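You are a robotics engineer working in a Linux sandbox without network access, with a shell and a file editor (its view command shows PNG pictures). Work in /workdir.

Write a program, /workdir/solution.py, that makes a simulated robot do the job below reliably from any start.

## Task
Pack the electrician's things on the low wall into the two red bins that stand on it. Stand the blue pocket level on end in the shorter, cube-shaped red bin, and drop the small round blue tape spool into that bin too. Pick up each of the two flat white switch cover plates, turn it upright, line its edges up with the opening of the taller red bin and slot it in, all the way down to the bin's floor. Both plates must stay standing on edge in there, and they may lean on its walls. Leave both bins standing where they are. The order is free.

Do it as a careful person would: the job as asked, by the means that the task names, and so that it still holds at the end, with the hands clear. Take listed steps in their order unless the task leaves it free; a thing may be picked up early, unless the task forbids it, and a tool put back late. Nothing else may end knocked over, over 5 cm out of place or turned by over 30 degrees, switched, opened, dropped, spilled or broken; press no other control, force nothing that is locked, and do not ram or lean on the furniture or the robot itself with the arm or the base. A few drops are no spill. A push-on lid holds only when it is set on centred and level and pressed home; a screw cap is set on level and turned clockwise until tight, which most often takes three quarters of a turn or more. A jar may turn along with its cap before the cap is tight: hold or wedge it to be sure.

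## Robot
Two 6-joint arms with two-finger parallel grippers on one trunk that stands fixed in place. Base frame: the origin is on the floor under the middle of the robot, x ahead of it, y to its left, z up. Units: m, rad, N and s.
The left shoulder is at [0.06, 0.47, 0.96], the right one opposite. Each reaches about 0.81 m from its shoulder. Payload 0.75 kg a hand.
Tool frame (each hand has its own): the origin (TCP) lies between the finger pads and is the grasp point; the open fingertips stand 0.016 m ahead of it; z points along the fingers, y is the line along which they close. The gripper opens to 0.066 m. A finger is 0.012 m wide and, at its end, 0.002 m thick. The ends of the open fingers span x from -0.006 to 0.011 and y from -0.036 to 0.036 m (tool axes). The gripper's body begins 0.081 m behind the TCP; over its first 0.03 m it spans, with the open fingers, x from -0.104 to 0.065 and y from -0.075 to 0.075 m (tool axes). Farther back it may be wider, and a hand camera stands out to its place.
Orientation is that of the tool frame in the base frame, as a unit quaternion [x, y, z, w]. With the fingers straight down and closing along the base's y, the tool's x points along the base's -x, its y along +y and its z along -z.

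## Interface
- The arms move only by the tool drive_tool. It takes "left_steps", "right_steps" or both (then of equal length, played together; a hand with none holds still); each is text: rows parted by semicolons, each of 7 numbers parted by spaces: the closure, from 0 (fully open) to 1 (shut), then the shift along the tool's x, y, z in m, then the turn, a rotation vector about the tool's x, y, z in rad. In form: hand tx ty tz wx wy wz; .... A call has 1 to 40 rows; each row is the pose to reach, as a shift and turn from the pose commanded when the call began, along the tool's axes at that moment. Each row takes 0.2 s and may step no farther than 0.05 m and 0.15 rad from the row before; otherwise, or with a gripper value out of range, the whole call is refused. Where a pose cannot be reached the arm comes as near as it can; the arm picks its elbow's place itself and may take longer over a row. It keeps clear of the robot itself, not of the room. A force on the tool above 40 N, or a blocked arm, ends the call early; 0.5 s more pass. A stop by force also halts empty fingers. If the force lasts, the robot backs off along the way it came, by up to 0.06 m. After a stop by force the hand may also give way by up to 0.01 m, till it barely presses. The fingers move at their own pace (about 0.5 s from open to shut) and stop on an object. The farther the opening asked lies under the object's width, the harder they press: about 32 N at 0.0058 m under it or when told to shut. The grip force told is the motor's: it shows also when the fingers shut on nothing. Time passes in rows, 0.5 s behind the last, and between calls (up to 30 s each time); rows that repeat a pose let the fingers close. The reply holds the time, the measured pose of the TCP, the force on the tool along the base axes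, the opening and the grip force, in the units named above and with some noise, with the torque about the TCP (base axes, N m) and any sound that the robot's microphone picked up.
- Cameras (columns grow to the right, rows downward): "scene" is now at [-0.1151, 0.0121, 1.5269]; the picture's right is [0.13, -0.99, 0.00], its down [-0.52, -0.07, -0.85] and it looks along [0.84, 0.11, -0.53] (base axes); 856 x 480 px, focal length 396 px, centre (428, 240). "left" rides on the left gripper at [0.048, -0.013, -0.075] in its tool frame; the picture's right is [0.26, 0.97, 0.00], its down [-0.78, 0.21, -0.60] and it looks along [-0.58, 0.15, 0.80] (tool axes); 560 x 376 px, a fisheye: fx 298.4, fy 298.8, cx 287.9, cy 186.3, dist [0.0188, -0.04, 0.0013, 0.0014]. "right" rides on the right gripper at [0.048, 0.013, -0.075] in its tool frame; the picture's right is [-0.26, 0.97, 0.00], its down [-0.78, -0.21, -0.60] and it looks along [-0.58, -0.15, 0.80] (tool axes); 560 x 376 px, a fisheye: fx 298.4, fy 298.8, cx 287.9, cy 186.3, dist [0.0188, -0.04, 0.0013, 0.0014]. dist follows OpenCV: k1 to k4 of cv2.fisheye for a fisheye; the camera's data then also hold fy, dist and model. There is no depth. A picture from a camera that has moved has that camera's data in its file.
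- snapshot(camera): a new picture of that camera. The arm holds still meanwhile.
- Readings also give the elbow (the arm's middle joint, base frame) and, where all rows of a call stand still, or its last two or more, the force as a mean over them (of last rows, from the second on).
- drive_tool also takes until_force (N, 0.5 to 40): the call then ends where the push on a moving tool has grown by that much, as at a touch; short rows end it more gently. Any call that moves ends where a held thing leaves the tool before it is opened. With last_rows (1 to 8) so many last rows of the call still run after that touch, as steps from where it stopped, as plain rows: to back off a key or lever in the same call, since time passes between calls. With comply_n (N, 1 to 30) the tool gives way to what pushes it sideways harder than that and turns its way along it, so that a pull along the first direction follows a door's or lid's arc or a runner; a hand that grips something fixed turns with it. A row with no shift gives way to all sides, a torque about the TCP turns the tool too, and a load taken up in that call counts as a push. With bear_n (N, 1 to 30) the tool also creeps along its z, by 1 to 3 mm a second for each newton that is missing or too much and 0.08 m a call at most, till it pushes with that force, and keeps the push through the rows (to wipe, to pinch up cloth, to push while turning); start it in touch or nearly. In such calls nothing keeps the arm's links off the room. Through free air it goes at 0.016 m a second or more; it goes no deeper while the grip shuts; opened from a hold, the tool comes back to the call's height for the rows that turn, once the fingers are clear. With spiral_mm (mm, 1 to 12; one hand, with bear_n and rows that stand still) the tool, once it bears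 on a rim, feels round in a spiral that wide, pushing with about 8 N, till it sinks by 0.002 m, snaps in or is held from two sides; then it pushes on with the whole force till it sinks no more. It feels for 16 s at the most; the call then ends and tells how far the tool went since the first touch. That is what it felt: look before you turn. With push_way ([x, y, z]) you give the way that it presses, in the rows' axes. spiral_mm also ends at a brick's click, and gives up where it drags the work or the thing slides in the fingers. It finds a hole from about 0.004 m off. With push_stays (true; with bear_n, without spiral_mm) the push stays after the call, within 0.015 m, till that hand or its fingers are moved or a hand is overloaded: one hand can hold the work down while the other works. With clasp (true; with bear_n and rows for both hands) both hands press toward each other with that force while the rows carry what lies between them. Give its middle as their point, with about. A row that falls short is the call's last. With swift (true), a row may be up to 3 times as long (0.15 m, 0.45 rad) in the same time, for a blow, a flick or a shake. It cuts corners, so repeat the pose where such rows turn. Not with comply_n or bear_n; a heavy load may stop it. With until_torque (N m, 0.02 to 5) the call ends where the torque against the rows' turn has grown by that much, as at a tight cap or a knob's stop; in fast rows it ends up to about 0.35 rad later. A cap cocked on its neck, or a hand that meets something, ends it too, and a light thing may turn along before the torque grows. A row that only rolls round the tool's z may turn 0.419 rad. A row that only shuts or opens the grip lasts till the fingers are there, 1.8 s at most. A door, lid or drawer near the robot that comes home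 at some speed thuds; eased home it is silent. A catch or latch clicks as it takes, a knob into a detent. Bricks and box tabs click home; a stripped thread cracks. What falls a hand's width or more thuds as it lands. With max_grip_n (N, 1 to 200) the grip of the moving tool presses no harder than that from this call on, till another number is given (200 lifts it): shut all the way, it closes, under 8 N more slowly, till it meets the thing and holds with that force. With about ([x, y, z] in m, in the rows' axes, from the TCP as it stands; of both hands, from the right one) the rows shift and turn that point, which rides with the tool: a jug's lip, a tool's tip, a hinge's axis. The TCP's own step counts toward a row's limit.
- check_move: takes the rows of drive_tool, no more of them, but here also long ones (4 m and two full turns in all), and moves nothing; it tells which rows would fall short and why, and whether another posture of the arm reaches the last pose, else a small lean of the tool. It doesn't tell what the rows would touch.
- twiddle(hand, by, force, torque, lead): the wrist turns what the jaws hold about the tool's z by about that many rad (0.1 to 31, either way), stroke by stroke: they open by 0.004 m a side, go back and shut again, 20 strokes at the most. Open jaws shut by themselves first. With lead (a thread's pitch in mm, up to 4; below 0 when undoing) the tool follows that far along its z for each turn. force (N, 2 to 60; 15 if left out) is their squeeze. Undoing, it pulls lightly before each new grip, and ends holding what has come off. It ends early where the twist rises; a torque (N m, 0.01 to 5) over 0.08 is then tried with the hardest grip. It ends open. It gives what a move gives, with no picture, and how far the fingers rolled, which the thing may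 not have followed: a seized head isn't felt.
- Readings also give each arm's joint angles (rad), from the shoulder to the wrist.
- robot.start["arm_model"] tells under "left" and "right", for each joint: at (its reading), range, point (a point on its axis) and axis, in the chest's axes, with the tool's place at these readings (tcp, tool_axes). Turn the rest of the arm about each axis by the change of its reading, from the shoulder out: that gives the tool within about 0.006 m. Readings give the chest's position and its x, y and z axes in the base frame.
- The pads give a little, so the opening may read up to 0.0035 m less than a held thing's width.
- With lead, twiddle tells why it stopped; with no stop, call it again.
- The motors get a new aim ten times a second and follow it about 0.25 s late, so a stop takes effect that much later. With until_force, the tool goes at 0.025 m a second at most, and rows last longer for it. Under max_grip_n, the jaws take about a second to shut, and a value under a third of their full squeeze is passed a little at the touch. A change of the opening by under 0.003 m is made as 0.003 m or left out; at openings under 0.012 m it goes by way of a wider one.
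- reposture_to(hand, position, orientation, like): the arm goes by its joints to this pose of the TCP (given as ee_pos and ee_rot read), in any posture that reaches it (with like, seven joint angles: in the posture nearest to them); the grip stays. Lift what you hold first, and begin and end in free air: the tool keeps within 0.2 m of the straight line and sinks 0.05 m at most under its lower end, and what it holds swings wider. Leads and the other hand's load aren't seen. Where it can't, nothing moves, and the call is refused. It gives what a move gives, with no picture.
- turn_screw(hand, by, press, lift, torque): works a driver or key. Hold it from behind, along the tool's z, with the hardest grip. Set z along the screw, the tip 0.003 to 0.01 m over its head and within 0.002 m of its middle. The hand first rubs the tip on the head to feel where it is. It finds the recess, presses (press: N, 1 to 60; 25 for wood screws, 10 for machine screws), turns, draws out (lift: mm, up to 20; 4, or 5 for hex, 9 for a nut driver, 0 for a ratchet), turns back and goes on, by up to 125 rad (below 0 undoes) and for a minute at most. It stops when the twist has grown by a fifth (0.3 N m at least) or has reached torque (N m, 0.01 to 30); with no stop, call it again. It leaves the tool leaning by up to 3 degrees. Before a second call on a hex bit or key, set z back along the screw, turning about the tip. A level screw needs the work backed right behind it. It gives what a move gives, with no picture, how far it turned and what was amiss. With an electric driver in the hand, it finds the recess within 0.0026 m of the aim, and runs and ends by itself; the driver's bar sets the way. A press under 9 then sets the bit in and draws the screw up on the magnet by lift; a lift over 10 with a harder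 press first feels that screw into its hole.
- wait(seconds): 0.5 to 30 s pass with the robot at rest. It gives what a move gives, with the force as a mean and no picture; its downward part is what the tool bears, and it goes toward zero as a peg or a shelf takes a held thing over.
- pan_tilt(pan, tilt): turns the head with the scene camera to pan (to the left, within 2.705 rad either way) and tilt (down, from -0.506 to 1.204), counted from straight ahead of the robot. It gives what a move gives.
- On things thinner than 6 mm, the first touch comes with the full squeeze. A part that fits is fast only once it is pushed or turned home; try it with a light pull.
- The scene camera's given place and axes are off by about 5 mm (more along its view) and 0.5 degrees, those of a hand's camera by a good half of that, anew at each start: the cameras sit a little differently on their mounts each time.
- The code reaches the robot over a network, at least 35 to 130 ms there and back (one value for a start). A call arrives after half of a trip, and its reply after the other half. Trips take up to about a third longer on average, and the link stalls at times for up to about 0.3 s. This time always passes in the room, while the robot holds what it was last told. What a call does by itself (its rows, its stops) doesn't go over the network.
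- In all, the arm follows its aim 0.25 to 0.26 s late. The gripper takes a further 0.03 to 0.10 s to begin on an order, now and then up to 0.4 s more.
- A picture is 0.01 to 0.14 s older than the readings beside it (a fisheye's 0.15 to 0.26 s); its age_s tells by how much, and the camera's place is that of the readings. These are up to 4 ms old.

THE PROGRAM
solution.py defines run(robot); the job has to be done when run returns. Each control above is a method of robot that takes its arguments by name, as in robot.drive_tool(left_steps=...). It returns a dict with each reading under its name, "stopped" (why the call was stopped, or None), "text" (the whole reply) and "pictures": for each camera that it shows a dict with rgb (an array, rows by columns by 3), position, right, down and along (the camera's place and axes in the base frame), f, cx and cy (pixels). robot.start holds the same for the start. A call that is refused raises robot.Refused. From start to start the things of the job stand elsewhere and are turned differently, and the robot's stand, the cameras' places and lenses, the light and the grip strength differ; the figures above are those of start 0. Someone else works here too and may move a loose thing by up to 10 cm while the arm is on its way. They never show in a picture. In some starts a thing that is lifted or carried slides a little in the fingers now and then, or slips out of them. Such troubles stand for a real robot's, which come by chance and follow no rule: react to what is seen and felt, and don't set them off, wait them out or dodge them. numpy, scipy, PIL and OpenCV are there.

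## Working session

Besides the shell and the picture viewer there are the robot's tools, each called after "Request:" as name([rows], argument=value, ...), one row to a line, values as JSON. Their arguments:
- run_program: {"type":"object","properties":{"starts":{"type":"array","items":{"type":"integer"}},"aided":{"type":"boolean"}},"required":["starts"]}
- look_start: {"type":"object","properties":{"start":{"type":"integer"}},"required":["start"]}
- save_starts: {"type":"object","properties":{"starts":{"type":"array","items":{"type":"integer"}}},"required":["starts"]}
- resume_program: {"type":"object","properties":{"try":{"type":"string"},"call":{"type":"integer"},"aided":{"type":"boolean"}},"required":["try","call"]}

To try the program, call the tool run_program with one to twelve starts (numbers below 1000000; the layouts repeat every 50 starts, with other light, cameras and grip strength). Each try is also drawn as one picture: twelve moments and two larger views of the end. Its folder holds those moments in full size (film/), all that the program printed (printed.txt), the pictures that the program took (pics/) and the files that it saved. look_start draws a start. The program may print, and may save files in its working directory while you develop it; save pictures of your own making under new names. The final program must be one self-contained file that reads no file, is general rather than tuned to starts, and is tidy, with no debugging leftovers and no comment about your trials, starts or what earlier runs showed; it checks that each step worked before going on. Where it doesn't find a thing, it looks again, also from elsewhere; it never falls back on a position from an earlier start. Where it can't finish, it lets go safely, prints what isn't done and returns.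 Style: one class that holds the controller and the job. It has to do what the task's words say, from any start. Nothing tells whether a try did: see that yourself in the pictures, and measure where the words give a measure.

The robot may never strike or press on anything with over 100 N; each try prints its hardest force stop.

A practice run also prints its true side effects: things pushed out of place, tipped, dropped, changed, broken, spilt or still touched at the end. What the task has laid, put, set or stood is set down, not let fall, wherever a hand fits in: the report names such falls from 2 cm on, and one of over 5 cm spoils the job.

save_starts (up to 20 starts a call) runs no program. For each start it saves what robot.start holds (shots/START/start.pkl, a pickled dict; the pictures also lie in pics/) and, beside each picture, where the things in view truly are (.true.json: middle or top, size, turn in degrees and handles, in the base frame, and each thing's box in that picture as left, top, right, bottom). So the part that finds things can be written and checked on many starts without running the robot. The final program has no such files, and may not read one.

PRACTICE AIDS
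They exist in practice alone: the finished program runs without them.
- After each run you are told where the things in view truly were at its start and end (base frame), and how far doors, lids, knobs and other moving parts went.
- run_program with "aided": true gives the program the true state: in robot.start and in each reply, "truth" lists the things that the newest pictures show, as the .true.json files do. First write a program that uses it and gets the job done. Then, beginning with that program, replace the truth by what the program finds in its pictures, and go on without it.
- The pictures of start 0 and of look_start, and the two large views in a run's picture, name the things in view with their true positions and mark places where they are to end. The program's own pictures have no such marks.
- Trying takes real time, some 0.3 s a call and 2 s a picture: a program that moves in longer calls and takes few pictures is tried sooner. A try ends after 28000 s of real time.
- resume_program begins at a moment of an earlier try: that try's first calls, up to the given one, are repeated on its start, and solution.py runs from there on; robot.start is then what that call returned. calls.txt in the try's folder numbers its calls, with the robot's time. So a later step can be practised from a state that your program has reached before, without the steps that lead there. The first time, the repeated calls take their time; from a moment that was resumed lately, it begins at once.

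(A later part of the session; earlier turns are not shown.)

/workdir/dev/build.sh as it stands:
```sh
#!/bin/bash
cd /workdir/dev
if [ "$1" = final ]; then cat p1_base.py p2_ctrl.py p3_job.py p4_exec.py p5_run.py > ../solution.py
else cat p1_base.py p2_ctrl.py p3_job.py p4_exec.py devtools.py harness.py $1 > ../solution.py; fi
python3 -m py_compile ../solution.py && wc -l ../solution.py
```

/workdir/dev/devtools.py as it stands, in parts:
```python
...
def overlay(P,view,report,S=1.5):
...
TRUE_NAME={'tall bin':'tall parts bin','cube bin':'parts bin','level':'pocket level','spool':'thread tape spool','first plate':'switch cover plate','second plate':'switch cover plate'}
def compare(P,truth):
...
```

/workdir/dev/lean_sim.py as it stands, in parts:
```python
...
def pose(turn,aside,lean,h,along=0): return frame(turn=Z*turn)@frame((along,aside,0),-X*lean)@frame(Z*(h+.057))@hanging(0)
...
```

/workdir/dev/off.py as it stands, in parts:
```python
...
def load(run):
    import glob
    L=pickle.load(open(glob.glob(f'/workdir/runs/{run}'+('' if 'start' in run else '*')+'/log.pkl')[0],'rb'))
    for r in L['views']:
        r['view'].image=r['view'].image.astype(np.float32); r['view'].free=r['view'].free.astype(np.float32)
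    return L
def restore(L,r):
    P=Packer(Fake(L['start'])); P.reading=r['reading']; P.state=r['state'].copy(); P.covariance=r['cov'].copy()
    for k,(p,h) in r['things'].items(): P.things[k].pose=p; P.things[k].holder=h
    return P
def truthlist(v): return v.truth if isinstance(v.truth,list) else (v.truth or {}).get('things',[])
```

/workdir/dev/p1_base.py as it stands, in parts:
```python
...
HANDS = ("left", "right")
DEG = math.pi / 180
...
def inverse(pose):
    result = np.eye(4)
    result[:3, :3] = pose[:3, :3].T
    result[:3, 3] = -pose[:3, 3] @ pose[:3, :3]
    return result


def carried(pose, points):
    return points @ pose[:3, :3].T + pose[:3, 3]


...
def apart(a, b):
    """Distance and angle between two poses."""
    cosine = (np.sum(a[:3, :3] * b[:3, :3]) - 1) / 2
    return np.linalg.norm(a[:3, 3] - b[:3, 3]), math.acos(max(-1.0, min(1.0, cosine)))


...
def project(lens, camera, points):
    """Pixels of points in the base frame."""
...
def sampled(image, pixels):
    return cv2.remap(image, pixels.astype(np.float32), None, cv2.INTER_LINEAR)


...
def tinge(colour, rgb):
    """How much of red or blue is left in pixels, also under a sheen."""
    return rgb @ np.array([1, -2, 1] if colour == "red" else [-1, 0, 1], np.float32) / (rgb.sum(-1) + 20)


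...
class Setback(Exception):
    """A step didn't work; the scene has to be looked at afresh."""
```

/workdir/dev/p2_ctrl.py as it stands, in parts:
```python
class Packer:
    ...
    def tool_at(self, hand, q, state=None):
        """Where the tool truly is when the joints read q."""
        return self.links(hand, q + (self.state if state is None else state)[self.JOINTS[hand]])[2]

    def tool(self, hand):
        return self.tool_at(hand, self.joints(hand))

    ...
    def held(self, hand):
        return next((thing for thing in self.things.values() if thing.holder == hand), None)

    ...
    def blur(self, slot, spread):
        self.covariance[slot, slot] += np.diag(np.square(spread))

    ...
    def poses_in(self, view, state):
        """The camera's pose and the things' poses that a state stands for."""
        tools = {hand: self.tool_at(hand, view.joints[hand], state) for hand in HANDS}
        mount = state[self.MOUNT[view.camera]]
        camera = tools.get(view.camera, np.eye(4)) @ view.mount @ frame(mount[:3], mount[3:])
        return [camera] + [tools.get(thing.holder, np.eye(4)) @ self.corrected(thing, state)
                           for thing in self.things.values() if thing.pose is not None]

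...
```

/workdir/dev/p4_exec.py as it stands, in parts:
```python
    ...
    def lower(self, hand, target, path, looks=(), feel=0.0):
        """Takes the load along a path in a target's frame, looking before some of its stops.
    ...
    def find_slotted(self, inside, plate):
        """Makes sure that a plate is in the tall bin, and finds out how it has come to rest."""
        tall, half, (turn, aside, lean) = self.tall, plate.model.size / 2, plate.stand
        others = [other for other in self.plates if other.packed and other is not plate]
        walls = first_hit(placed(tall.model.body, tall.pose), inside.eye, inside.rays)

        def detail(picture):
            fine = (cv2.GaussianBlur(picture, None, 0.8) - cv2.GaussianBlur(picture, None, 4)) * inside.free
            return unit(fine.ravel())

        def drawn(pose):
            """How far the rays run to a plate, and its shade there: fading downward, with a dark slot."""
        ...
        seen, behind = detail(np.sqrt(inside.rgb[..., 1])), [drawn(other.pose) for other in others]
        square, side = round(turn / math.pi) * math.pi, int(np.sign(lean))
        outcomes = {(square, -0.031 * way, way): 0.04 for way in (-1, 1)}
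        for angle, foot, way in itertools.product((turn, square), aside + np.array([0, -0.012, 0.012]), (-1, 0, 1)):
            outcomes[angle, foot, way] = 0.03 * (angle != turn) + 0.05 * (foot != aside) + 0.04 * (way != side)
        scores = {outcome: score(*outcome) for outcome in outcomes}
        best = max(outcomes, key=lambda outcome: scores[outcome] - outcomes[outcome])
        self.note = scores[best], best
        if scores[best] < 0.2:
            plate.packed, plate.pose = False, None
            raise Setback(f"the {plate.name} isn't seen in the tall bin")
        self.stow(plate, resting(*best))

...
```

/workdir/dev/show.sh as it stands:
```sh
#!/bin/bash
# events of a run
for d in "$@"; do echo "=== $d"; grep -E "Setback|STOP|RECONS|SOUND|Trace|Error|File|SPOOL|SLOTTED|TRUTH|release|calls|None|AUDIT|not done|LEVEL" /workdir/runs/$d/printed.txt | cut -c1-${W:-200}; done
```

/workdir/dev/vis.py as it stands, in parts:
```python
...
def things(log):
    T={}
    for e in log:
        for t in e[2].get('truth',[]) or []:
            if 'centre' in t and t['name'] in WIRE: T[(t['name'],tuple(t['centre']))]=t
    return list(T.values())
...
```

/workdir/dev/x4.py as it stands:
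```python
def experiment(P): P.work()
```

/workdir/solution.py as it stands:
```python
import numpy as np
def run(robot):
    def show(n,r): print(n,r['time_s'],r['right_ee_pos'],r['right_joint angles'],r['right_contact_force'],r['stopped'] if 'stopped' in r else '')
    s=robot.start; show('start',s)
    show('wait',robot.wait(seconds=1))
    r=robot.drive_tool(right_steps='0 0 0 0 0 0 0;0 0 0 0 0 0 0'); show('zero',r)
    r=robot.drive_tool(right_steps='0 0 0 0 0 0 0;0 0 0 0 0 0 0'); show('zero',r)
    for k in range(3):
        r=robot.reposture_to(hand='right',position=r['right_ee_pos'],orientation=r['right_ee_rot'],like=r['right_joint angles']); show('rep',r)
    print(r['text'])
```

```bash
cd /workdir/dev; cat > harness.py <<'EOF'

VERBOSE=False
import builtins
_LOG=open('debug.txt','w')
def dbg(*a):
    builtins.print(*a,file=_LOG); _LOG.flush()
def print(*a):
    dbg(*a); builtins.print(*a)
class Dev(Packer):
    def __init__(s,robot):
        super().__init__(robot); s.log=[]; s.n=0; s.calls=0; s.truth=None; s.t0=time.time(); s.views=[]
    def order(s,control,**a):
        try: r=super().order(control,**a)
        except s.robot.Refused as e:
            s.calls+=1; dbg('   REFUSED',s.calls,control,str(e)[:200]); raise
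        s.calls+=1
        if 'truth' in r and control=='snapshot': s.truth=r['truth']
        if control!='snapshot':
            s.log.append(dict(n=s.calls,control=control,args=a,reply={k:v for k,v in r.items() if k not in('pictures','truth')},
              goal={h:s.arms[h].goal.copy() for h in HANDS},ways={h:s.arms[h].ways.copy() for h in HANDS},trim={h:s.arms[h].trim.copy() for h in HANDS},held={h:bool(s.held(h)) for h in HANDS}))
            if r.get('stopped'): dbg('   STOP',s.calls,r['stopped'])
            if 'sound' in r.get('text','').lower() or 'thud' in r.get('text',''): dbg('   SOUND',s.calls,[l for l in r['text'].split('\n') if 'sound' in l.lower() or 'thud' in l])
        return r
    def take(s,camera):
        v=super().take(camera); s.n+=1; v.n=s.n; v.truth=s.truth
        s.views.append(dict(n=s.n,view=Record(**{**v.__dict__,'image':v.image.astype(np.float16),'free':v.free.astype(np.float16)}),state=s.state.copy(),cov=s.covariance.copy(),things={k:(None if t.pose is None else t.pose.copy(),t.holder) for k,t in s.things.items()},
            extra={k:dict(packed=t.packed,inside=t.inside,stand=t.stand) for k,t in s.things.items()},reading={k:v for k,v in s.reading.items() if k not in('pictures','truth')}))
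        return v
    def fit(s,view,only=None):
        r=super().fit(view,only); s.last=r; return r
    def absorb(s,view):
        super().absorb(view); r=s.last
        cv2.imwrite('v%02d_%s.jpg'%(view.n,view.camera),overlay(s,view,r.report,1.3),[1,88])
        cmp={n:(d,y) for n,d,y,k,t in compare(s,s.true(view))}
        dbg(' v%02d c%d %s sur %.0f'%(view.n,s.calls,view.camera,r.surprise),' '.join('%s %.2f/%d%s;'%(n[:4],q.worst,q.shown,' (%.0f,%.0f,%.0f,%.0f°)'%(*cmp[n][0],cmp[n][1]) if n in cmp else '') for n,q in r.report.items() if q.shown>3))
        return view
    def true(s,view):
        return view.truth if isinstance(view.truth,list) else (view.truth or {}).get('things',[]) if view.truth else []
    def peer(s,h,vessel):
        r=super().peer(h,vessel)
        tr=[k for k in s.true(r.view) if 'centre' in k and k['name'] in TRUE_NAME.values() and np.linalg.norm(k['centre'][:2]-vessel.pose[:2,3])<.06]
        dbg('   TRUTH v%d'%r.view.n,[(k['name'][:8],tuple(float(x) for x in np.round(k['centre'],3)),k.get('yaw')) for k in tr])
        s.inside=r
        return r
    def find_slotted(s,inside,plate):
        try: super().find_slotted(inside,plate)
        finally: dbg('   SLOTTED',plate.name,'planned',np.round(np.array(plate.stand)*[1/DEG,1e3,1/DEG]),'score %.2f'%s.note[0],np.round(np.array(s.note[1])*[1/DEG,1e3,1]))
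    def choose(s,v,t,poses,spread):
        r=super().choose(v,t,poses,spread)
        if t.packed: dbg('   LEVEL of %d match %.2f worst %.2f shown %d lean %.0f'%(len(poses),r.match,r.worst,r.shown,math.acos(min(1,abs(r.pose[2,0])))/DEG))
        return r
    def pack_spool(s):
        s.inside=None
        try: super().pack_spool()
        finally:
            if s.inside: dbg('   SPOOL blue %.3f'%np.mean(s.inside.free&(tinge("blue",cv2.blur(s.inside.rgb,(3,3)))>0)))
    def follow(s,h,poses,speed=.08):
        super().follow(h,poses,speed)
        if VERBOSE: s.err(h,'c%d'%s.calls)
    def reconsider(s,v,t,m):
        p=t.pose; r=super().reconsider(v,t,m)
        dbg('   RECONSIDER v%d'%v.n,t.name,'%.2f/%.2f/%d'%(m.match,m.worst,m.shown),r,'moved %.0f mm %.0f°'%(apart(p,t.pose)[0]*1e3,apart(p,t.pose)[1]/DEG))
        return r
    def route(s,h,a,b):
        r=super().route(h,a,b)
        if s.held(h): dbg('   ROUTE',[tuple(int(x) for x in carried(s.tool_at(h,q),s.held(h).pose[:3,3])*1e3) for q in [a]+r])
        return r
    def release(s,h,g):
        s.err(h,'release'); return super().release(h,g)
    def set_gap(s,h,g,**o):
        super().set_gap(h,g,**o); dbg('   c%d gap %.3f -> %.4f'%(s.calls,g,s.reading[h+'_finger_gap']))
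    def arrive(s,h,mk,*th):
        def m():
            t=time.time(); p=mk(); dbg('  PLAN',th[0].name,'%.1fs'%(time.time()-t),p and ('cl %.4f'%p.clearance,np.round(p.q,2),getattr(p,'choice',''))); return p
        return super().arrive(h,m,*th)
    def err(s,h,tag=''):
        a=s.tool(h); b=s.tool_at(h,s.arms[h].goal)
        dbg('   %s %s at %s err %s %.1f° F %s gap %.4f'%(tag,h,np.round(a[:3,3],4),np.round((a-b)[:3,3]*1e3,1),apart(a,b)[1]/DEG,s.reading[h+'_contact_force'],s.reading[h+'_finger_gap']))
    def dump(s):
        pickle.dump(dict(log=s.log,views=s.views,start={k:v for k,v in s.robot.start.items() if k not in('pictures','truth')}),open('log.pkl','wb'))
        print('calls',s.calls,'pictures',s.n,'real %.0f s'%(time.time()-s.t0),'sim',s.reading['time_s'])
        dbg('offsets',np.round(s.state[18:30]/DEG,1))

def run(robot):
    P=Dev(robot)
    try: experiment(P)
    except Exception: print(traceback.format_exc())
    P.dump()
EOF
sed -i 's/printed.txt/debug.txt/; s/not done/Not done|REFUSED/' show.sh
./build.sh x4.py; df -h /workdir | tail -1; du -sh ../runs; ls ../runs/015_start1 | head -20; python3 -m pyflakes ../solution.py 2>&1 | head
```

```text
1896 ../solution.py
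/dev/vda        252G  3.6G   78G   5% /
2.1G	../runs
calls.txt
film
film.png
log.pkl
pics
printed.txt
solution.py
v03_scene.jpg
v04_left.jpg
v05_left.jpg
v06_left.jpg
v07_left.jpg
v08_left.jpg
v09_left.jpg
v10_left.jpg
v11_scene.jpg
v12_left.jpg
v13_left.jpg
v14_left.jpg
v15_right.jpg
python3.13: No module named pyflakes
```

Request:
run_program(starts=[1,3], aided=true)

```text
start 1: the program ran to its end; ended at 351 s after 283 calls; force stops 0; side effects: none; picture: runs/020_start1/film.png
truly, at the start (base frame, m): pocket level middle [0.556, 0.208, 0.883], turned -121.0 degrees; thread tape spool middle [0.59, -0.067, 0.878], turned 108.0 degrees; switch cover plate middle [0.557, -0.317, 0.875], turned -178.0 degrees; switch cover plate middle [0.56, -0.447, 0.875], turned -90.0 degrees; tall parts bin middle [0.573, -0.187, 0.939], turned 114.0 degrees
truly, at the end (base frame, m): pocket level middle [0.585, 0.385, 0.961], turned -43.0 degrees; parts bin top [0.554, 0.406, 0.876], turned 11.0 degrees; thread tape spool middle [0.54, 0.415, 0.882], turned 143.0 degrees; switch cover plate middle [0.551, -0.196, 0.932], turned -156.0 degrees; tall parts bin top [0.573, -0.187, 0.876], turned 114.0 degrees; bottle cap middle [0.575, -0.691, 1.162], turned -90.0 degrees; steel water bottle middle [0.575, -0.691, 0.997], turned -90.0 degrees; shed door key middle [0.531, 0.619, 0.873], turned to -0.0 degrees (shut -22.0, open 22.0); sealed wire nut pack middle [0.564, -0.576, 0.906], turned -100.0 degrees; parts bin middle [0.554, 0.406, 0.919], turned 11.0 degrees; key bunch middle [0.57, 0.557, 0.879], turned -90.0 degrees; side door key middle [0.57, 0.639, 0.873], turned to 0.0 degrees (shut -22.0, open 22.0)
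truly, parts that move: shed door key turns from -22 (shut) to 22 (open) degrees: -0 at the start, -0 to -0 on the way, -0 at the end; side door key turns from -22 (shut) to 22 (open) degrees: 0 at the start, 0 to 0 on the way, 0 at the end; front door key turns from -22 (shut) to 22 (open) degrees: 0 at the start, 0 to 0 on the way, 0 at the end
calls 283 pictures 63 real 232 s sim 350.8

start 3: the program ran to its end; ended at 474 s after 405 calls; force stops 0; side effects: none; picture: runs/020_start3/film.png
truly, at the start (base frame, m): pocket level middle [0.576, 0.231, 0.883], turned 65.0 degrees; thread tape spool middle [0.541, 0.019, 0.878], turned 45.0 degrees; switch cover plate middle [0.591, -0.273, 0.875], turned -80.0 degrees; switch cover plate middle [0.56, -0.416, 0.875], turned -144.0 degrees; tall parts bin middle [0.556, -0.091, 0.939], turned 22.0 degrees; parts bin middle [0.568, 0.413, 0.919], turned 9.0 degrees
truly, at the end (base frame, m): pocket level middle [0.599, 0.393, 0.961], turned 161.0 degrees; parts bin top [0.569, 0.413, 0.876], turned 9.0 degrees; switch cover plate middle [0.564, -0.112, 0.932], turned 112.0 degrees; switch cover plate middle [0.564, -0.101, 0.931], turned -71.0 degrees; bottle cap middle [0.575, -0.691, 1.162], turned -90.0 degrees; steel water bottle middle [0.575, -0.691, 0.997], turned -90.0 degrees; shed door key middle [0.531, 0.619, 0.873], turned to -0.0 degrees (shut -22.0, open 22.0); sealed wire nut pack middle [0.564, -0.576, 0.906], turned -100.0 degrees; key bunch middle [0.57, 0.557, 0.879], turned -90.0 degrees; parts bin middle [0.569, 0.413, 0.919], turned 9.0 degrees; side door key middle [0.57, 0.639, 0.873], turned to 0.0 degrees (shut -22.0, open 22.0)
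truly, parts that move: shed door key turns from -22 (shut) to 22 (open) degrees: -0 at the start, -0 to -0 on the way, -0 at the end; side door key turns from -22 (shut) to 22 (open) degrees: 0 at the start, 0 to 0 on the way, 0 at the end; front door key turns from -22 (shut) to 22 (open) degrees: 0 at the start, 0 to 0 on the way, 0 at the end
Setback: the second plate isn't seen in the tall bin
Setback: the second plate isn't found
Setback: the second plate isn't found
Setback: the second plate isn't found
Setback: the second plate isn't found
Setback: the second plate isn't found
Setback: the second plate isn't found
Setback: the second plate isn't found
Not done: the second plate isn't packed.
calls 405 pictures 100 real 331 s sim 473.6
```

```bash
cd /workdir/dev; W=260 ./show.sh 020_start1 020_start3
```

```text
=== 020_start1
   release left at [0.5716 0.3897 0.9926] err [-0.5 -2.5  4.9] 0.8° F [-2.2, 1.1, 4.1] gap 0.0313
   TRUTH v14 [('pocket l', (0.585, 0.385, 0.961), -29.0), ('parts bi', (0.554, 0.406, 0.919), 11.0)]
   LEVEL of 1 match 0.85 worst 0.82 shown 73 lean 2
   release right at [ 0.5638 -0.0031  0.8935] err [-1.4 -0.3  3. ] 0.2° F [2.6, 2.8, 5.5] gap 0.0504
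   release left at [0.5445 0.4199 0.9857] err [-0.5 -0.   1.4] 0.5° F [2.6, 1.2, 6.5] gap 0.0407
   TRUTH v29 [('pocket l', (0.585, 0.385, 0.961), -43.0), ('thread t', (0.54, 0.415, 0.882), 143.0), ('parts bi', (0.554, 0.406, 0.919), 11.0)]
   LEVEL of 1 match 0.76 worst 0.73 shown 73 lean 4
   SPOOL blue 0.142
   release right at [ 0.556 -0.192  1.008] err [-1.8  0.1  0.8] 0.5° F [-11.2, -5.9, -2.4] gap 0.0043
   TRUTH v42 [('switch c', (0.551, -0.196, 0.932), -157.0), ('tall par', (0.573, -0.187, 0.939), 114.0)]
   SLOTTED second plate planned [180.  -2.  -8.] score 0.41 [180. -14.  -1.]
   release right at [ 0.562  -0.1884  1.0076] err [1.1 0.1 0.8] 0.3° F [-25.9, -14.0, -8.6] gap 0.0043
   TRUTH v63 [('switch c', (0.551, -0.196, 0.932), -156.0), ('switch c', (0.558, -0.198, 0.932), 24.0), ('tall par', (0.573, -0.187, 0.939), 114.0)]
   SLOTTED first plate planned [180.   2.  -8.] score 0.31 [180.   2.  -1.]
calls 283 pictures 63 real 232 s sim 350.8
=== 020_start3
   release left at [0.5965 0.3985 0.9935] err [ 0.9 -0.8  5.9] 0.6° F [0.8, 0.3, 7.6] gap 0.0316
   TRUTH v15 [('pocket l', (0.599, 0.393, 0.961), 165.0), ('parts bi', (0.569, 0.413, 0.919), 9.0)]
   LEVEL of 1 match 0.84 worst 0.83 shown 69 lean 2
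   release left at [0.5722 0.4222 0.9765] err [ 0.3 -0.3  2.1] 0.2° F [3.3, -0.4, 6.6] gap 0.0409
   TRUTH v22 [('pocket l', (0.599, 0.393, 0.961), 161.0), ('thread t', (0.557, 0.422, 0.882), 51.0), ('parts bi', (0.569, 0.413, 0.919), 9.0)]
   LEVEL of 1 match 0.71 worst 0.67 shown 80 lean 2
   SPOOL blue 0.145
   release right at [ 0.579  -0.0969  1.0078] err [ 0.8 -0.   2.8] 0.5° F [5.2, 3.3, 7.6] gap 0.0045
   TRUTH v61 [('switch c', (0.564, -0.112, 0.932), 112.0), ('tall par', (0.556, -0.091, 0.939), 22.0)]
   SLOTTED first plate planned [ 0.  0. -5.] score 0.50 [ 0.  0. -1.]
   release right at [ 0.5751 -0.0886  0.9915] err [ 0.4 -0.4  3. ] 0.7° F [5.5, 3.6, 7.6] gap 0.0045
   TRUTH v74 [('switch c', (0.564, -0.112, 0.932), 112.0), ('switch c', (0.564, -0.101, 0.931), -71.0), ('tall par', (0.556, -0.091, 0.939), 22.0)]
   SLOTTED second plate planned [ 0.  8. -5.] score 0.16 [ 0.  8. -1.]
Setback: the second plate isn't seen in the tall bin
Setback: the second plate isn't found
Setback: the second plate isn't found
Setback: the second plate isn't found
Setback: the second plate isn't found
Setback: the second plate isn't found
Setback: the second plate isn't found
Setback: the second plate isn't found
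Not done: the second plate isn't packed.
calls 405 pictures 100 real 331 s sim 473.6
```

View /workdir/runs/020_start3/film.png

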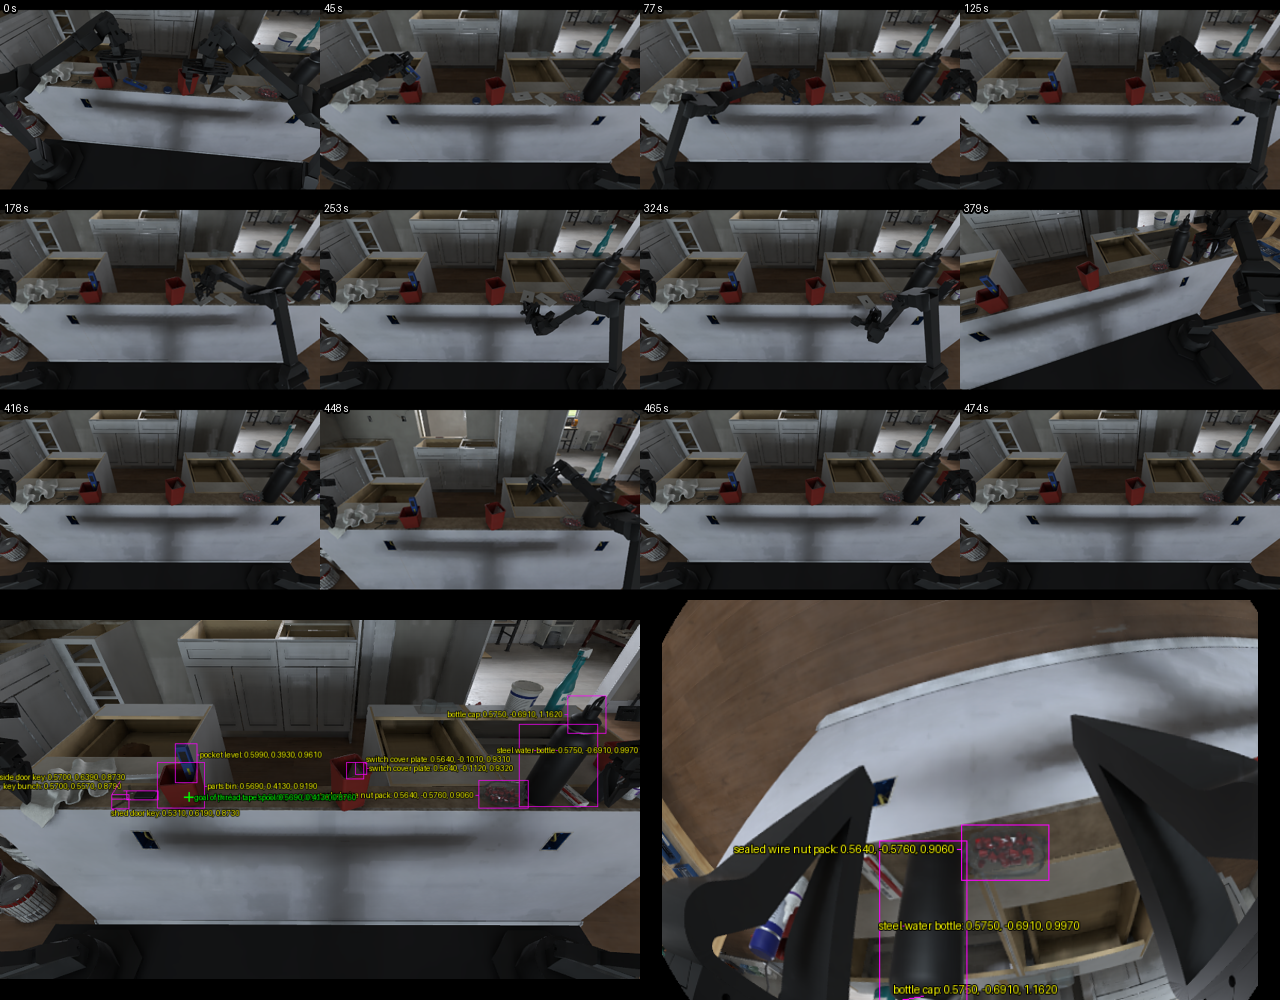

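```bash
cd /workdir/dev; cat t21.py off.py; cat t23.py; grep -n "gap" ../runs/020_start3/debug.txt | head -12;  grep -n "gap" ../runs/020_start1/debug.txt | head -16
```

```text
exec(open('off.py').read())
out=[]
for a in sys.argv[2:]:
    run,n=a.split(':'); n=int(n); L=load(run)
    r=[r for r in L['views'] if r['n']==n][0]; P=restore(L,r); v=r['view']; P.angles=v.joints
    b=P.tall if sys.argv[1]=='t' else P.cube
    cam=P.poses_in(v,P.fit(v,[b]).state)[0]; h=b.model.size/2
    g=np.dstack(np.meshgrid(np.linspace(-1.15,1.15,240)*h[0],np.linspace(-1.15,1.15,240)*h[1],[h[2]])).reshape(-1,3)
    rgb=sampled(v.image,project(v.lens,cam,carried(b.pose,g)).reshape(240,240,2))
    print(a,'eye',carried(inverse(b.pose),cam[:3,3])*1e3)
    f=lambda a:np.repeat(np.clip(a*255,0,255)[...,None],3,2)
    out.append(np.vstack([255*np.clip(rgb/160,0,1)**.6,f(.5+2*tinge("blue",rgb)),f(likeness("blue",rgb))]))
cv2.imwrite('/tmp/a.png',np.hstack(out)[...,::-1])
import pickle,sys,json,copy
exec(open('/workdir/dev/p1_base.py').read()+open('/workdir/dev/p2_ctrl.py').read()+open('/workdir/dev/p3_job.py').read()+open('/workdir/dev/p4_exec.py').read()+open('/workdir/dev/devtools.py').read())
np.set_printoptions(precision=2,suppress=True,linewidth=200)
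class Fake:
    Refused=Exception
    def __init__(s,st): s.start=st
def load(run):
    import glob
    L=pickle.load(open(glob.glob(f'/workdir/runs/{run}'+('' if 'start' in run else '*')+'/log.pkl')[0],'rb'))
    for r in L['views']:
        r['view'].image=r['view'].image.astype(np.float32); r['view'].free=r['view'].free.astype(np.float32)
    return L
def restore(L,r):
    P=Packer(Fake(L['start'])); P.reading=r['reading']; P.state=r['state'].copy(); P.covariance=r['cov'].copy()
    for k,(p,h) in r['things'].items(): P.things[k].pose=p; P.things[k].holder=h
    return P
def truthlist(v): return v.truth if isinstance(v.truth,list) else (v.truth or {}).get('things',[])
exec(open('off.py').read())
def sight(P,v,vessel,n=80):
    camera, half = P.poses_in(v, P.fit(v,[vessel]).state)[0], vessel.model.size / 2
    steps = np.linspace(-0.92, 0.92, n)
    spots = carried(vessel.pose, np.array(list(itertools.product(steps, steps, [1]))) * half)
    pixels = project(v.lens, camera, spots).reshape(n,n,2)
    return Record(eye=camera[:3,3],rays=unit(spots-camera[:3,3]),free=sampled(v.free,pixels)>.99,rgb=sampled(cv2.blur(v.image,(2,2)),pixels))
def detail(a): return cv2.GaussianBlur(a,None,0.8)-cv2.GaussianBlur(a,None,4)
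def estimate(P,s,plate,turn,aside,lean):
    others=[o for o in P.plates if o.packed and o is not plate]
    seen=detail(np.sqrt(s.rgb[...,1]))*s.free
    blocked=first_hit(placed(P.tall.model.body,P.tall.pose),s.eye,s.rays)
    def render(pose):
        hit=first_hit(placed(plate.model.body,pose),s.eye,s.rays)
        on=carried(inverse(pose),s.eye+np.minimum(hit,1)[:,None]*s.rays)
        glow=np.where(on[:,0]<-.0569,.55,0.62-7*on[:,0])-1.3*((np.abs(on[:,0])<.008)&(np.abs(on[:,1])<.004)&(not others))
        return np.where(hit<blocked,hit,np.inf),glow
    back=[render(o.pose) for o in others]
    def drawn(poses):
        hits,glows=map(np.array,zip(*(back+[render(p) for p in poses])))
        return (glows[hits.argmin(0),np.arange(hits.shape[1])]*np.isfinite(hits.min(0))).reshape(s.free.shape).astype(np.float32)
    def pose_of(x):
        turn,foot,side=x; axes=np.abs(spin(Z,turn)[:2,:2])+1e-6; half=plate.model.size/2
        top=np.min((P.tall.model.size[:2]/2-BIN_WALL-.001-axes[:,0]*half[1])/axes[:,1])-half[2]*(1+2*len(others))
        return P.tall.pose@P.slotted(turn,foot,math.asin((side*top-foot)/.114) if side else 0)
    def score(x):
        d=detail(drawn([pose_of(x)]))*s.free
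        return (d*seen).sum()/(np.linalg.norm(d)*np.linalg.norm(seen)+1e-9)
    t0=time.time()
    c=list(itertools.product(round(turn/math.pi)*math.pi+np.arange(-60,61,4)*DEG,np.arange(-.033,.034,.003),(-1,0,1)))
    sc=np.array([score(x) for x in c]); x=c[np.argmax(sc)]; T=pose_of(x)
    print('  %.1fs'%(time.time()-t0),'%.2f'%sc.max(),'turn %.0f foot %.0f side %d lean %.0f'%(x[0]/DEG,x[1]*1e3,x[2],math.degrees(math.acos(abs(T[2,0])))),'z %.4f'%T[2,3],'next',[(round(c[k][0]/DEG),round(c[k][1]*1e3),c[k][2],round(sc[k],2)) for k in np.argsort(-sc) if abs(c[k][1]-x[1])>.007 or c[k][2]!=x[2]][:2])
    return pose_of(x),np.vstack([seen*60+128,detail(drawn([pose_of(x)]))*250+128])
out=[]
for run,ns,turns in (('015_start0',(36,62),(0,0)),('015_start1',(35,),(180,)),('015_start3',(49,),(-12,)),('015_start4',(53,78),(180,180)),('015_start14',(40,65),(-24,-36))):
    L=load(run); first=None
    for n,turn in zip(ns,turns):
        r=[r for r in L['views'] if r['n']==n][0]; P=restore(L,r); v=r['view']; P.angles=v.joints
        a,b=P.plates
        if first is not None: b.pose=P.tall.pose@first; b.packed=True
        print(run,n,[k['centre'] for k in truthlist(v) if 'plate' in k['name'] and k['centre'][2]>.9])
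        pose,im=estimate(P,sight(P,v,P.tall),a,turn*DEG,0,0); first=inverse(P.tall.pose)@pose; out.append(im)
cv2.imwrite('/tmp/a.png',cv2.resize(np.clip(np.hstack(out),0,255).astype(np.uint8),None,fx=3,fy=3))
10:   c30 gap 0.000 -> 0.0319
18:   release left at [0.5965 0.3985 0.9935] err [ 0.9 -0.8  5.9] 0.6° F [0.8, 0.3, 7.6] gap 0.0316
19:   c58 gap 0.052 -> 0.0518
20:   c60 gap 0.066 -> 0.0658
28:   c77 gap 0.000 -> 0.0412
29:   c78 gap 0.000 -> 0.0409
35:   release left at [0.5722 0.4222 0.9765] err [ 0.3 -0.3  2.1] 0.2° F [3.3, -0.4, 6.6] gap 0.0409
36:   c93 gap 0.060 -> 0.0599
37:   c95 gap 0.066 -> 0.0658
80:   c205 gap 0.036 -> 0.0361
84:   c218 gap 0.000 -> 0.0045
92:   release right at [ 0.579  -0.0969  1.0078] err [ 0.8 -0.   2.8] 0.5° F [5.2, 3.3, 7.6] gap 0.0045
8:   c27 gap 0.000 -> 0.0313
16:   release left at [0.5716 0.3897 0.9926] err [-0.5 -2.5  4.9] 0.8° F [-2.2, 1.1, 4.1] gap 0.0313
17:   c55 gap 0.052 -> 0.0511
18:   c57 gap 0.066 -> 0.0659
28:   c84 gap 0.000 -> 0.0508
29:   c85 gap 0.000 -> 0.0504
34:   release right at [ 0.5638 -0.0031  0.8935] err [-1.4 -0.3  3. ] 0.2° F [2.6, 2.8, 5.5] gap 0.0504
35:   c97 gap 0.066 -> 0.0659
41:   c114 gap 0.000 -> 0.0410
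42:   c115 gap 0.000 -> 0.0407
48:   release left at [0.5445 0.4199 0.9857] err [-0.5 -0.   1.4] 0.5° F [2.6, 1.2, 6.5] gap 0.0407
49:   c130 gap 0.060 -> 0.0598
50:   c132 gap 0.066 -> 0.0655
61:   c153 gap 0.036 -> 0.0360
65:   c167 gap 0.000 -> 0.0043
73:   release right at [ 0.556 -0.192  1.008] err [-1.8  0.1  0.8] 0.5° F [-11.2, -5.9, -2.4] gap 0.0043
```

```bash
cd /workdir/dev; python3 t21.py t 020_start3:61 020_start3:74 020_start1:42 020_start1:63
```

```text
020_start3:61 eye [-48.91 -22.95 250.37]
020_start3:74 eye [-19.91 -15.29 254.4 ]
020_start1:42 eye [-13.22  36.58 265.07]
020_start1:63 eye [-13.37  36.28 265.15][ WARN:0@2.204] global loadsave.cpp:1063 imwrite_ Unsupported depth image for selected encoder is fallbacked to CV_8U.
```

View /tmp/a.png

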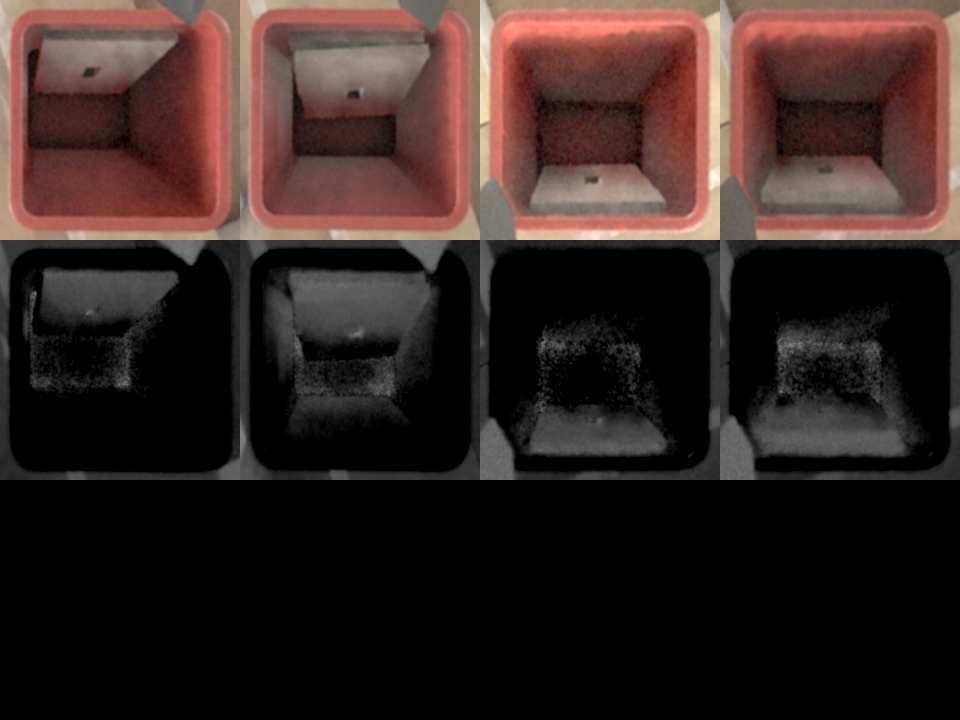

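```bash
cd /workdir/dev; cat > t24.py <<'EOF'
exec(open('off.py').read())
import glob
ims=[]
for d in sorted(glob.glob('/workdir/runs/0[12][0459]_start*')):
    run=d.split('/')[-1]
    try: L=load(run)
    except Exception as e: continue
    for r in L['views']:
        v=r['view']
        if v.camera!='right' or r['things']['tall bin'][0] is None or any(h for p,h in r['things'].values()): continue
        try: P=restore(L,r)
        except Exception: break
        P.angles=v.joints; b=P.tall
        cam=P.poses_in(v,P.state)[0]; eye=carried(inverse(b.pose),cam[:3,3])
        if np.hypot(*eye[:2])>.13 or eye[2]<.15: continue
        cam=P.poses_in(v,P.fit(v,[b]).state)[0]; steps=np.linspace(-.46,.46,80)
        spots=carried(b.pose,np.array(list(itertools.product(steps,steps,[.5])))*b.model.size)
        px=project(v.lens,cam,spots).reshape(80,80,2); free=sampled(v.free,px)>.99; rgb=sampled(cv2.blur(v.image,(2,2)),px)
        if free.mean()<.5: continue
        n=len([k for k in truthlist(v) if 'plate' in k['name'] and 'centre' in k and k['centre'][2]>.9])
        rgb=cv2.blur(rgb,(3,3)); ratio=rgb[...,1]/(rgb[...,0]+5); 
        print(run,r['n'],n,np.round(eye*1e3),'free %.2f'%free.mean(),[round(float(np.mean(free&(ratio>t))),3) for t in (.5,.55,.6,.65,.7,.75)])
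EOF
python3 t24.py
```

```text
014_start0 44 1 [-19.  31. 259.] free 0.99 [0.163, 0.129, 0.113, 0.089, 0.05, 0.034]
014_start0 66 2 [-20.  32. 260.] free 0.99 [0.241, 0.181, 0.147, 0.122, 0.093, 0.075]
014_start3 27 0 [ -31. -107.  247.] free 0.66 [0.0, 0.0, 0.0, 0.0, 0.0, 0.0]
015_start0 36 1 [-19.  33. 261.] free 0.99 [0.231, 0.19, 0.158, 0.131, 0.098, 0.033]
015_start0 62 2 [-20.  32. 257.] free 0.99 [0.309, 0.26, 0.204, 0.16, 0.106, 0.038]
015_start1 35 1 [-13.  36. 265.] free 0.97 [0.571, 0.487, 0.392, 0.31, 0.22, 0.131]
015_start1 56 2 [-13.  35. 265.] free 0.97 [0.571, 0.483, 0.379, 0.28, 0.102, 0.019]
015_start14 23 0 [-78.  68. 244.] free 0.82 [0.0, 0.0, 0.0, 0.0, 0.0, 0.0]
015_start14 40 1 [-17.  56. 250.] free 0.97 [0.099, 0.08, 0.062, 0.046, 0.027, 0.005]
015_start14 65 2 [-17.  54. 250.] free 0.97 [0.389, 0.312, 0.234, 0.162, 0.099, 0.051]
015_start3 24 0 [ -31. -107.  247.] free 0.66 [0.0, 0.0, 0.0, 0.0, 0.0, 0.0]
015_start3 49 1 [-20. -15. 255.] free 0.96 [0.534, 0.417, 0.317, 0.234, 0.166, 0.089]
015_start3 62 2 [-17. -15. 247.] free 0.96 [0.693, 0.594, 0.499, 0.397, 0.326, 0.222]
015_start4 53 1 [-11.   3. 256.] free 1.00 [0.276, 0.227, 0.2, 0.163, 0.107, 0.026]
015_start4 78 2 [-10.   1. 255.] free 0.99 [0.375, 0.305, 0.248, 0.201, 0.153, 0.051]
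015_start5 23 0 [-106.   56.  249.] free 0.51 [0.0, 0.0, 0.0, 0.0, 0.0, 0.0]
020_start1 15 0 [ 54. 117. 254.] free 1.00 [0.014, 0.001, 0.0, 0.0, 0.0, 0.0]
020_start1 16 0 [ 29.  -9. 250.] free 0.51 [0.0, 0.0, 0.0, 0.0, 0.0, 0.0]
020_start1 42 1 [-13.  36. 265.] free 0.97 [0.164, 0.149, 0.137, 0.122, 0.105, 0.067]
020_start1 63 2 [-13.  36. 265.] free 0.97 [0.194, 0.173, 0.154, 0.134, 0.098, 0.06]
020_start3 24 0 [ -42. -113.  245.] free 0.50 [0.0, 0.0, 0.0, 0.0, 0.0, 0.0]
020_start3 61 1 [-48. -23. 251.] free 0.96 [0.16, 0.14, 0.122, 0.101, 0.068, 0.015]
020_start3 74 2 [-19. -15. 254.] free 0.96 [0.311, 0.254, 0.225, 0.191, 0.148, 0.089]
020_start3 84 2 [-42.   2. 249.] free 0.84 [0.252, 0.221, 0.196, 0.177, 0.137, 0.081]
020_start3 94 2 [-41.   3. 251.] free 0.83 [0.261, 0.226, 0.197, 0.173, 0.132, 0.074]
```

```bash
cd /workdir/dev; python3 - <<'EOF'
s=open('p4_exec.py').read()
old=s[s.index('        tall, half, (turn, aside, lean) = self.tall'):s.index('        others = [other for other in self.plates if other.packed and other is not plate]')]
new='''        rgb = cv2.blur(inside.rgb, (3, 3))
        if np.mean(inside.free & (rgb[..., 1] > 0.55 * (rgb[..., 0] + 5))) < 0.02:
            plate.packed, plate.pose = False, None
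            raise Setback(f"the {plate.name} isn't seen in the tall bin")
'''+old
s=s.replace(old,new)
s=s.replace('''        if scores[best] < 0.2:
            plate.packed, plate.pose = False, None
            raise Setback(f"the {plate.name} isn't seen in the tall bin")
''','')
open('p4_exec.py','w').write(s)
h=open('harness.py').read()
h=h.replace("        try: super().find_slotted(inside,plate)","        s.note=(0,(0,0,0))\n        try: super().find_slotted(inside,plate)")
open('harness.py','w').write(h)
EOF
cat t22.py; ./build.sh x4.py
```

```text
exec(open('off.py').read())
import glob
rows=[]
for f in sorted(glob.glob(f'../runs/{sys.argv[1]}*/log.pkl')):
    L=pickle.load(open(f,'rb')); P=Packer(Fake(L['start'])); out=[]
    for e in L['log']:
        if e['control'] in('drive_tool','reposture_to'):
            for h in HANDS:
                if e['args'].get('hand')==h or h+'_steps' in e['args']:
                    r=e['reply']; b=r[h+'_joint angles'][3]-P.arms[h].crook; F=np.linalg.norm(r[h+'_contact_force'])
                    rows.append((b,F)); out.append((F*math.sin(b),F,b))
    out=np.array(out); print(f,'max F sin b %.1f'%out[out[:,2]<1.1,0].max(),'max F %.1f'%out[:,1].max(),'min bend %.2f'%out[:,2].min(),'crook %.3f'%P.arms['left'].crook,P.arms['left'].upper,P.arms['left'].fore,P.arms['left'].palm)
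rows=np.array(rows)
for a in np.arange(.2,1.3,.05):
    k=(rows[:,0]>=a)&(rows[:,0]<a+.05)
    if k.any(): print('%.2f'%a,k.sum(),np.round(np.sort(rows[k,1])[-6:]))
1898 ../solution.py
```

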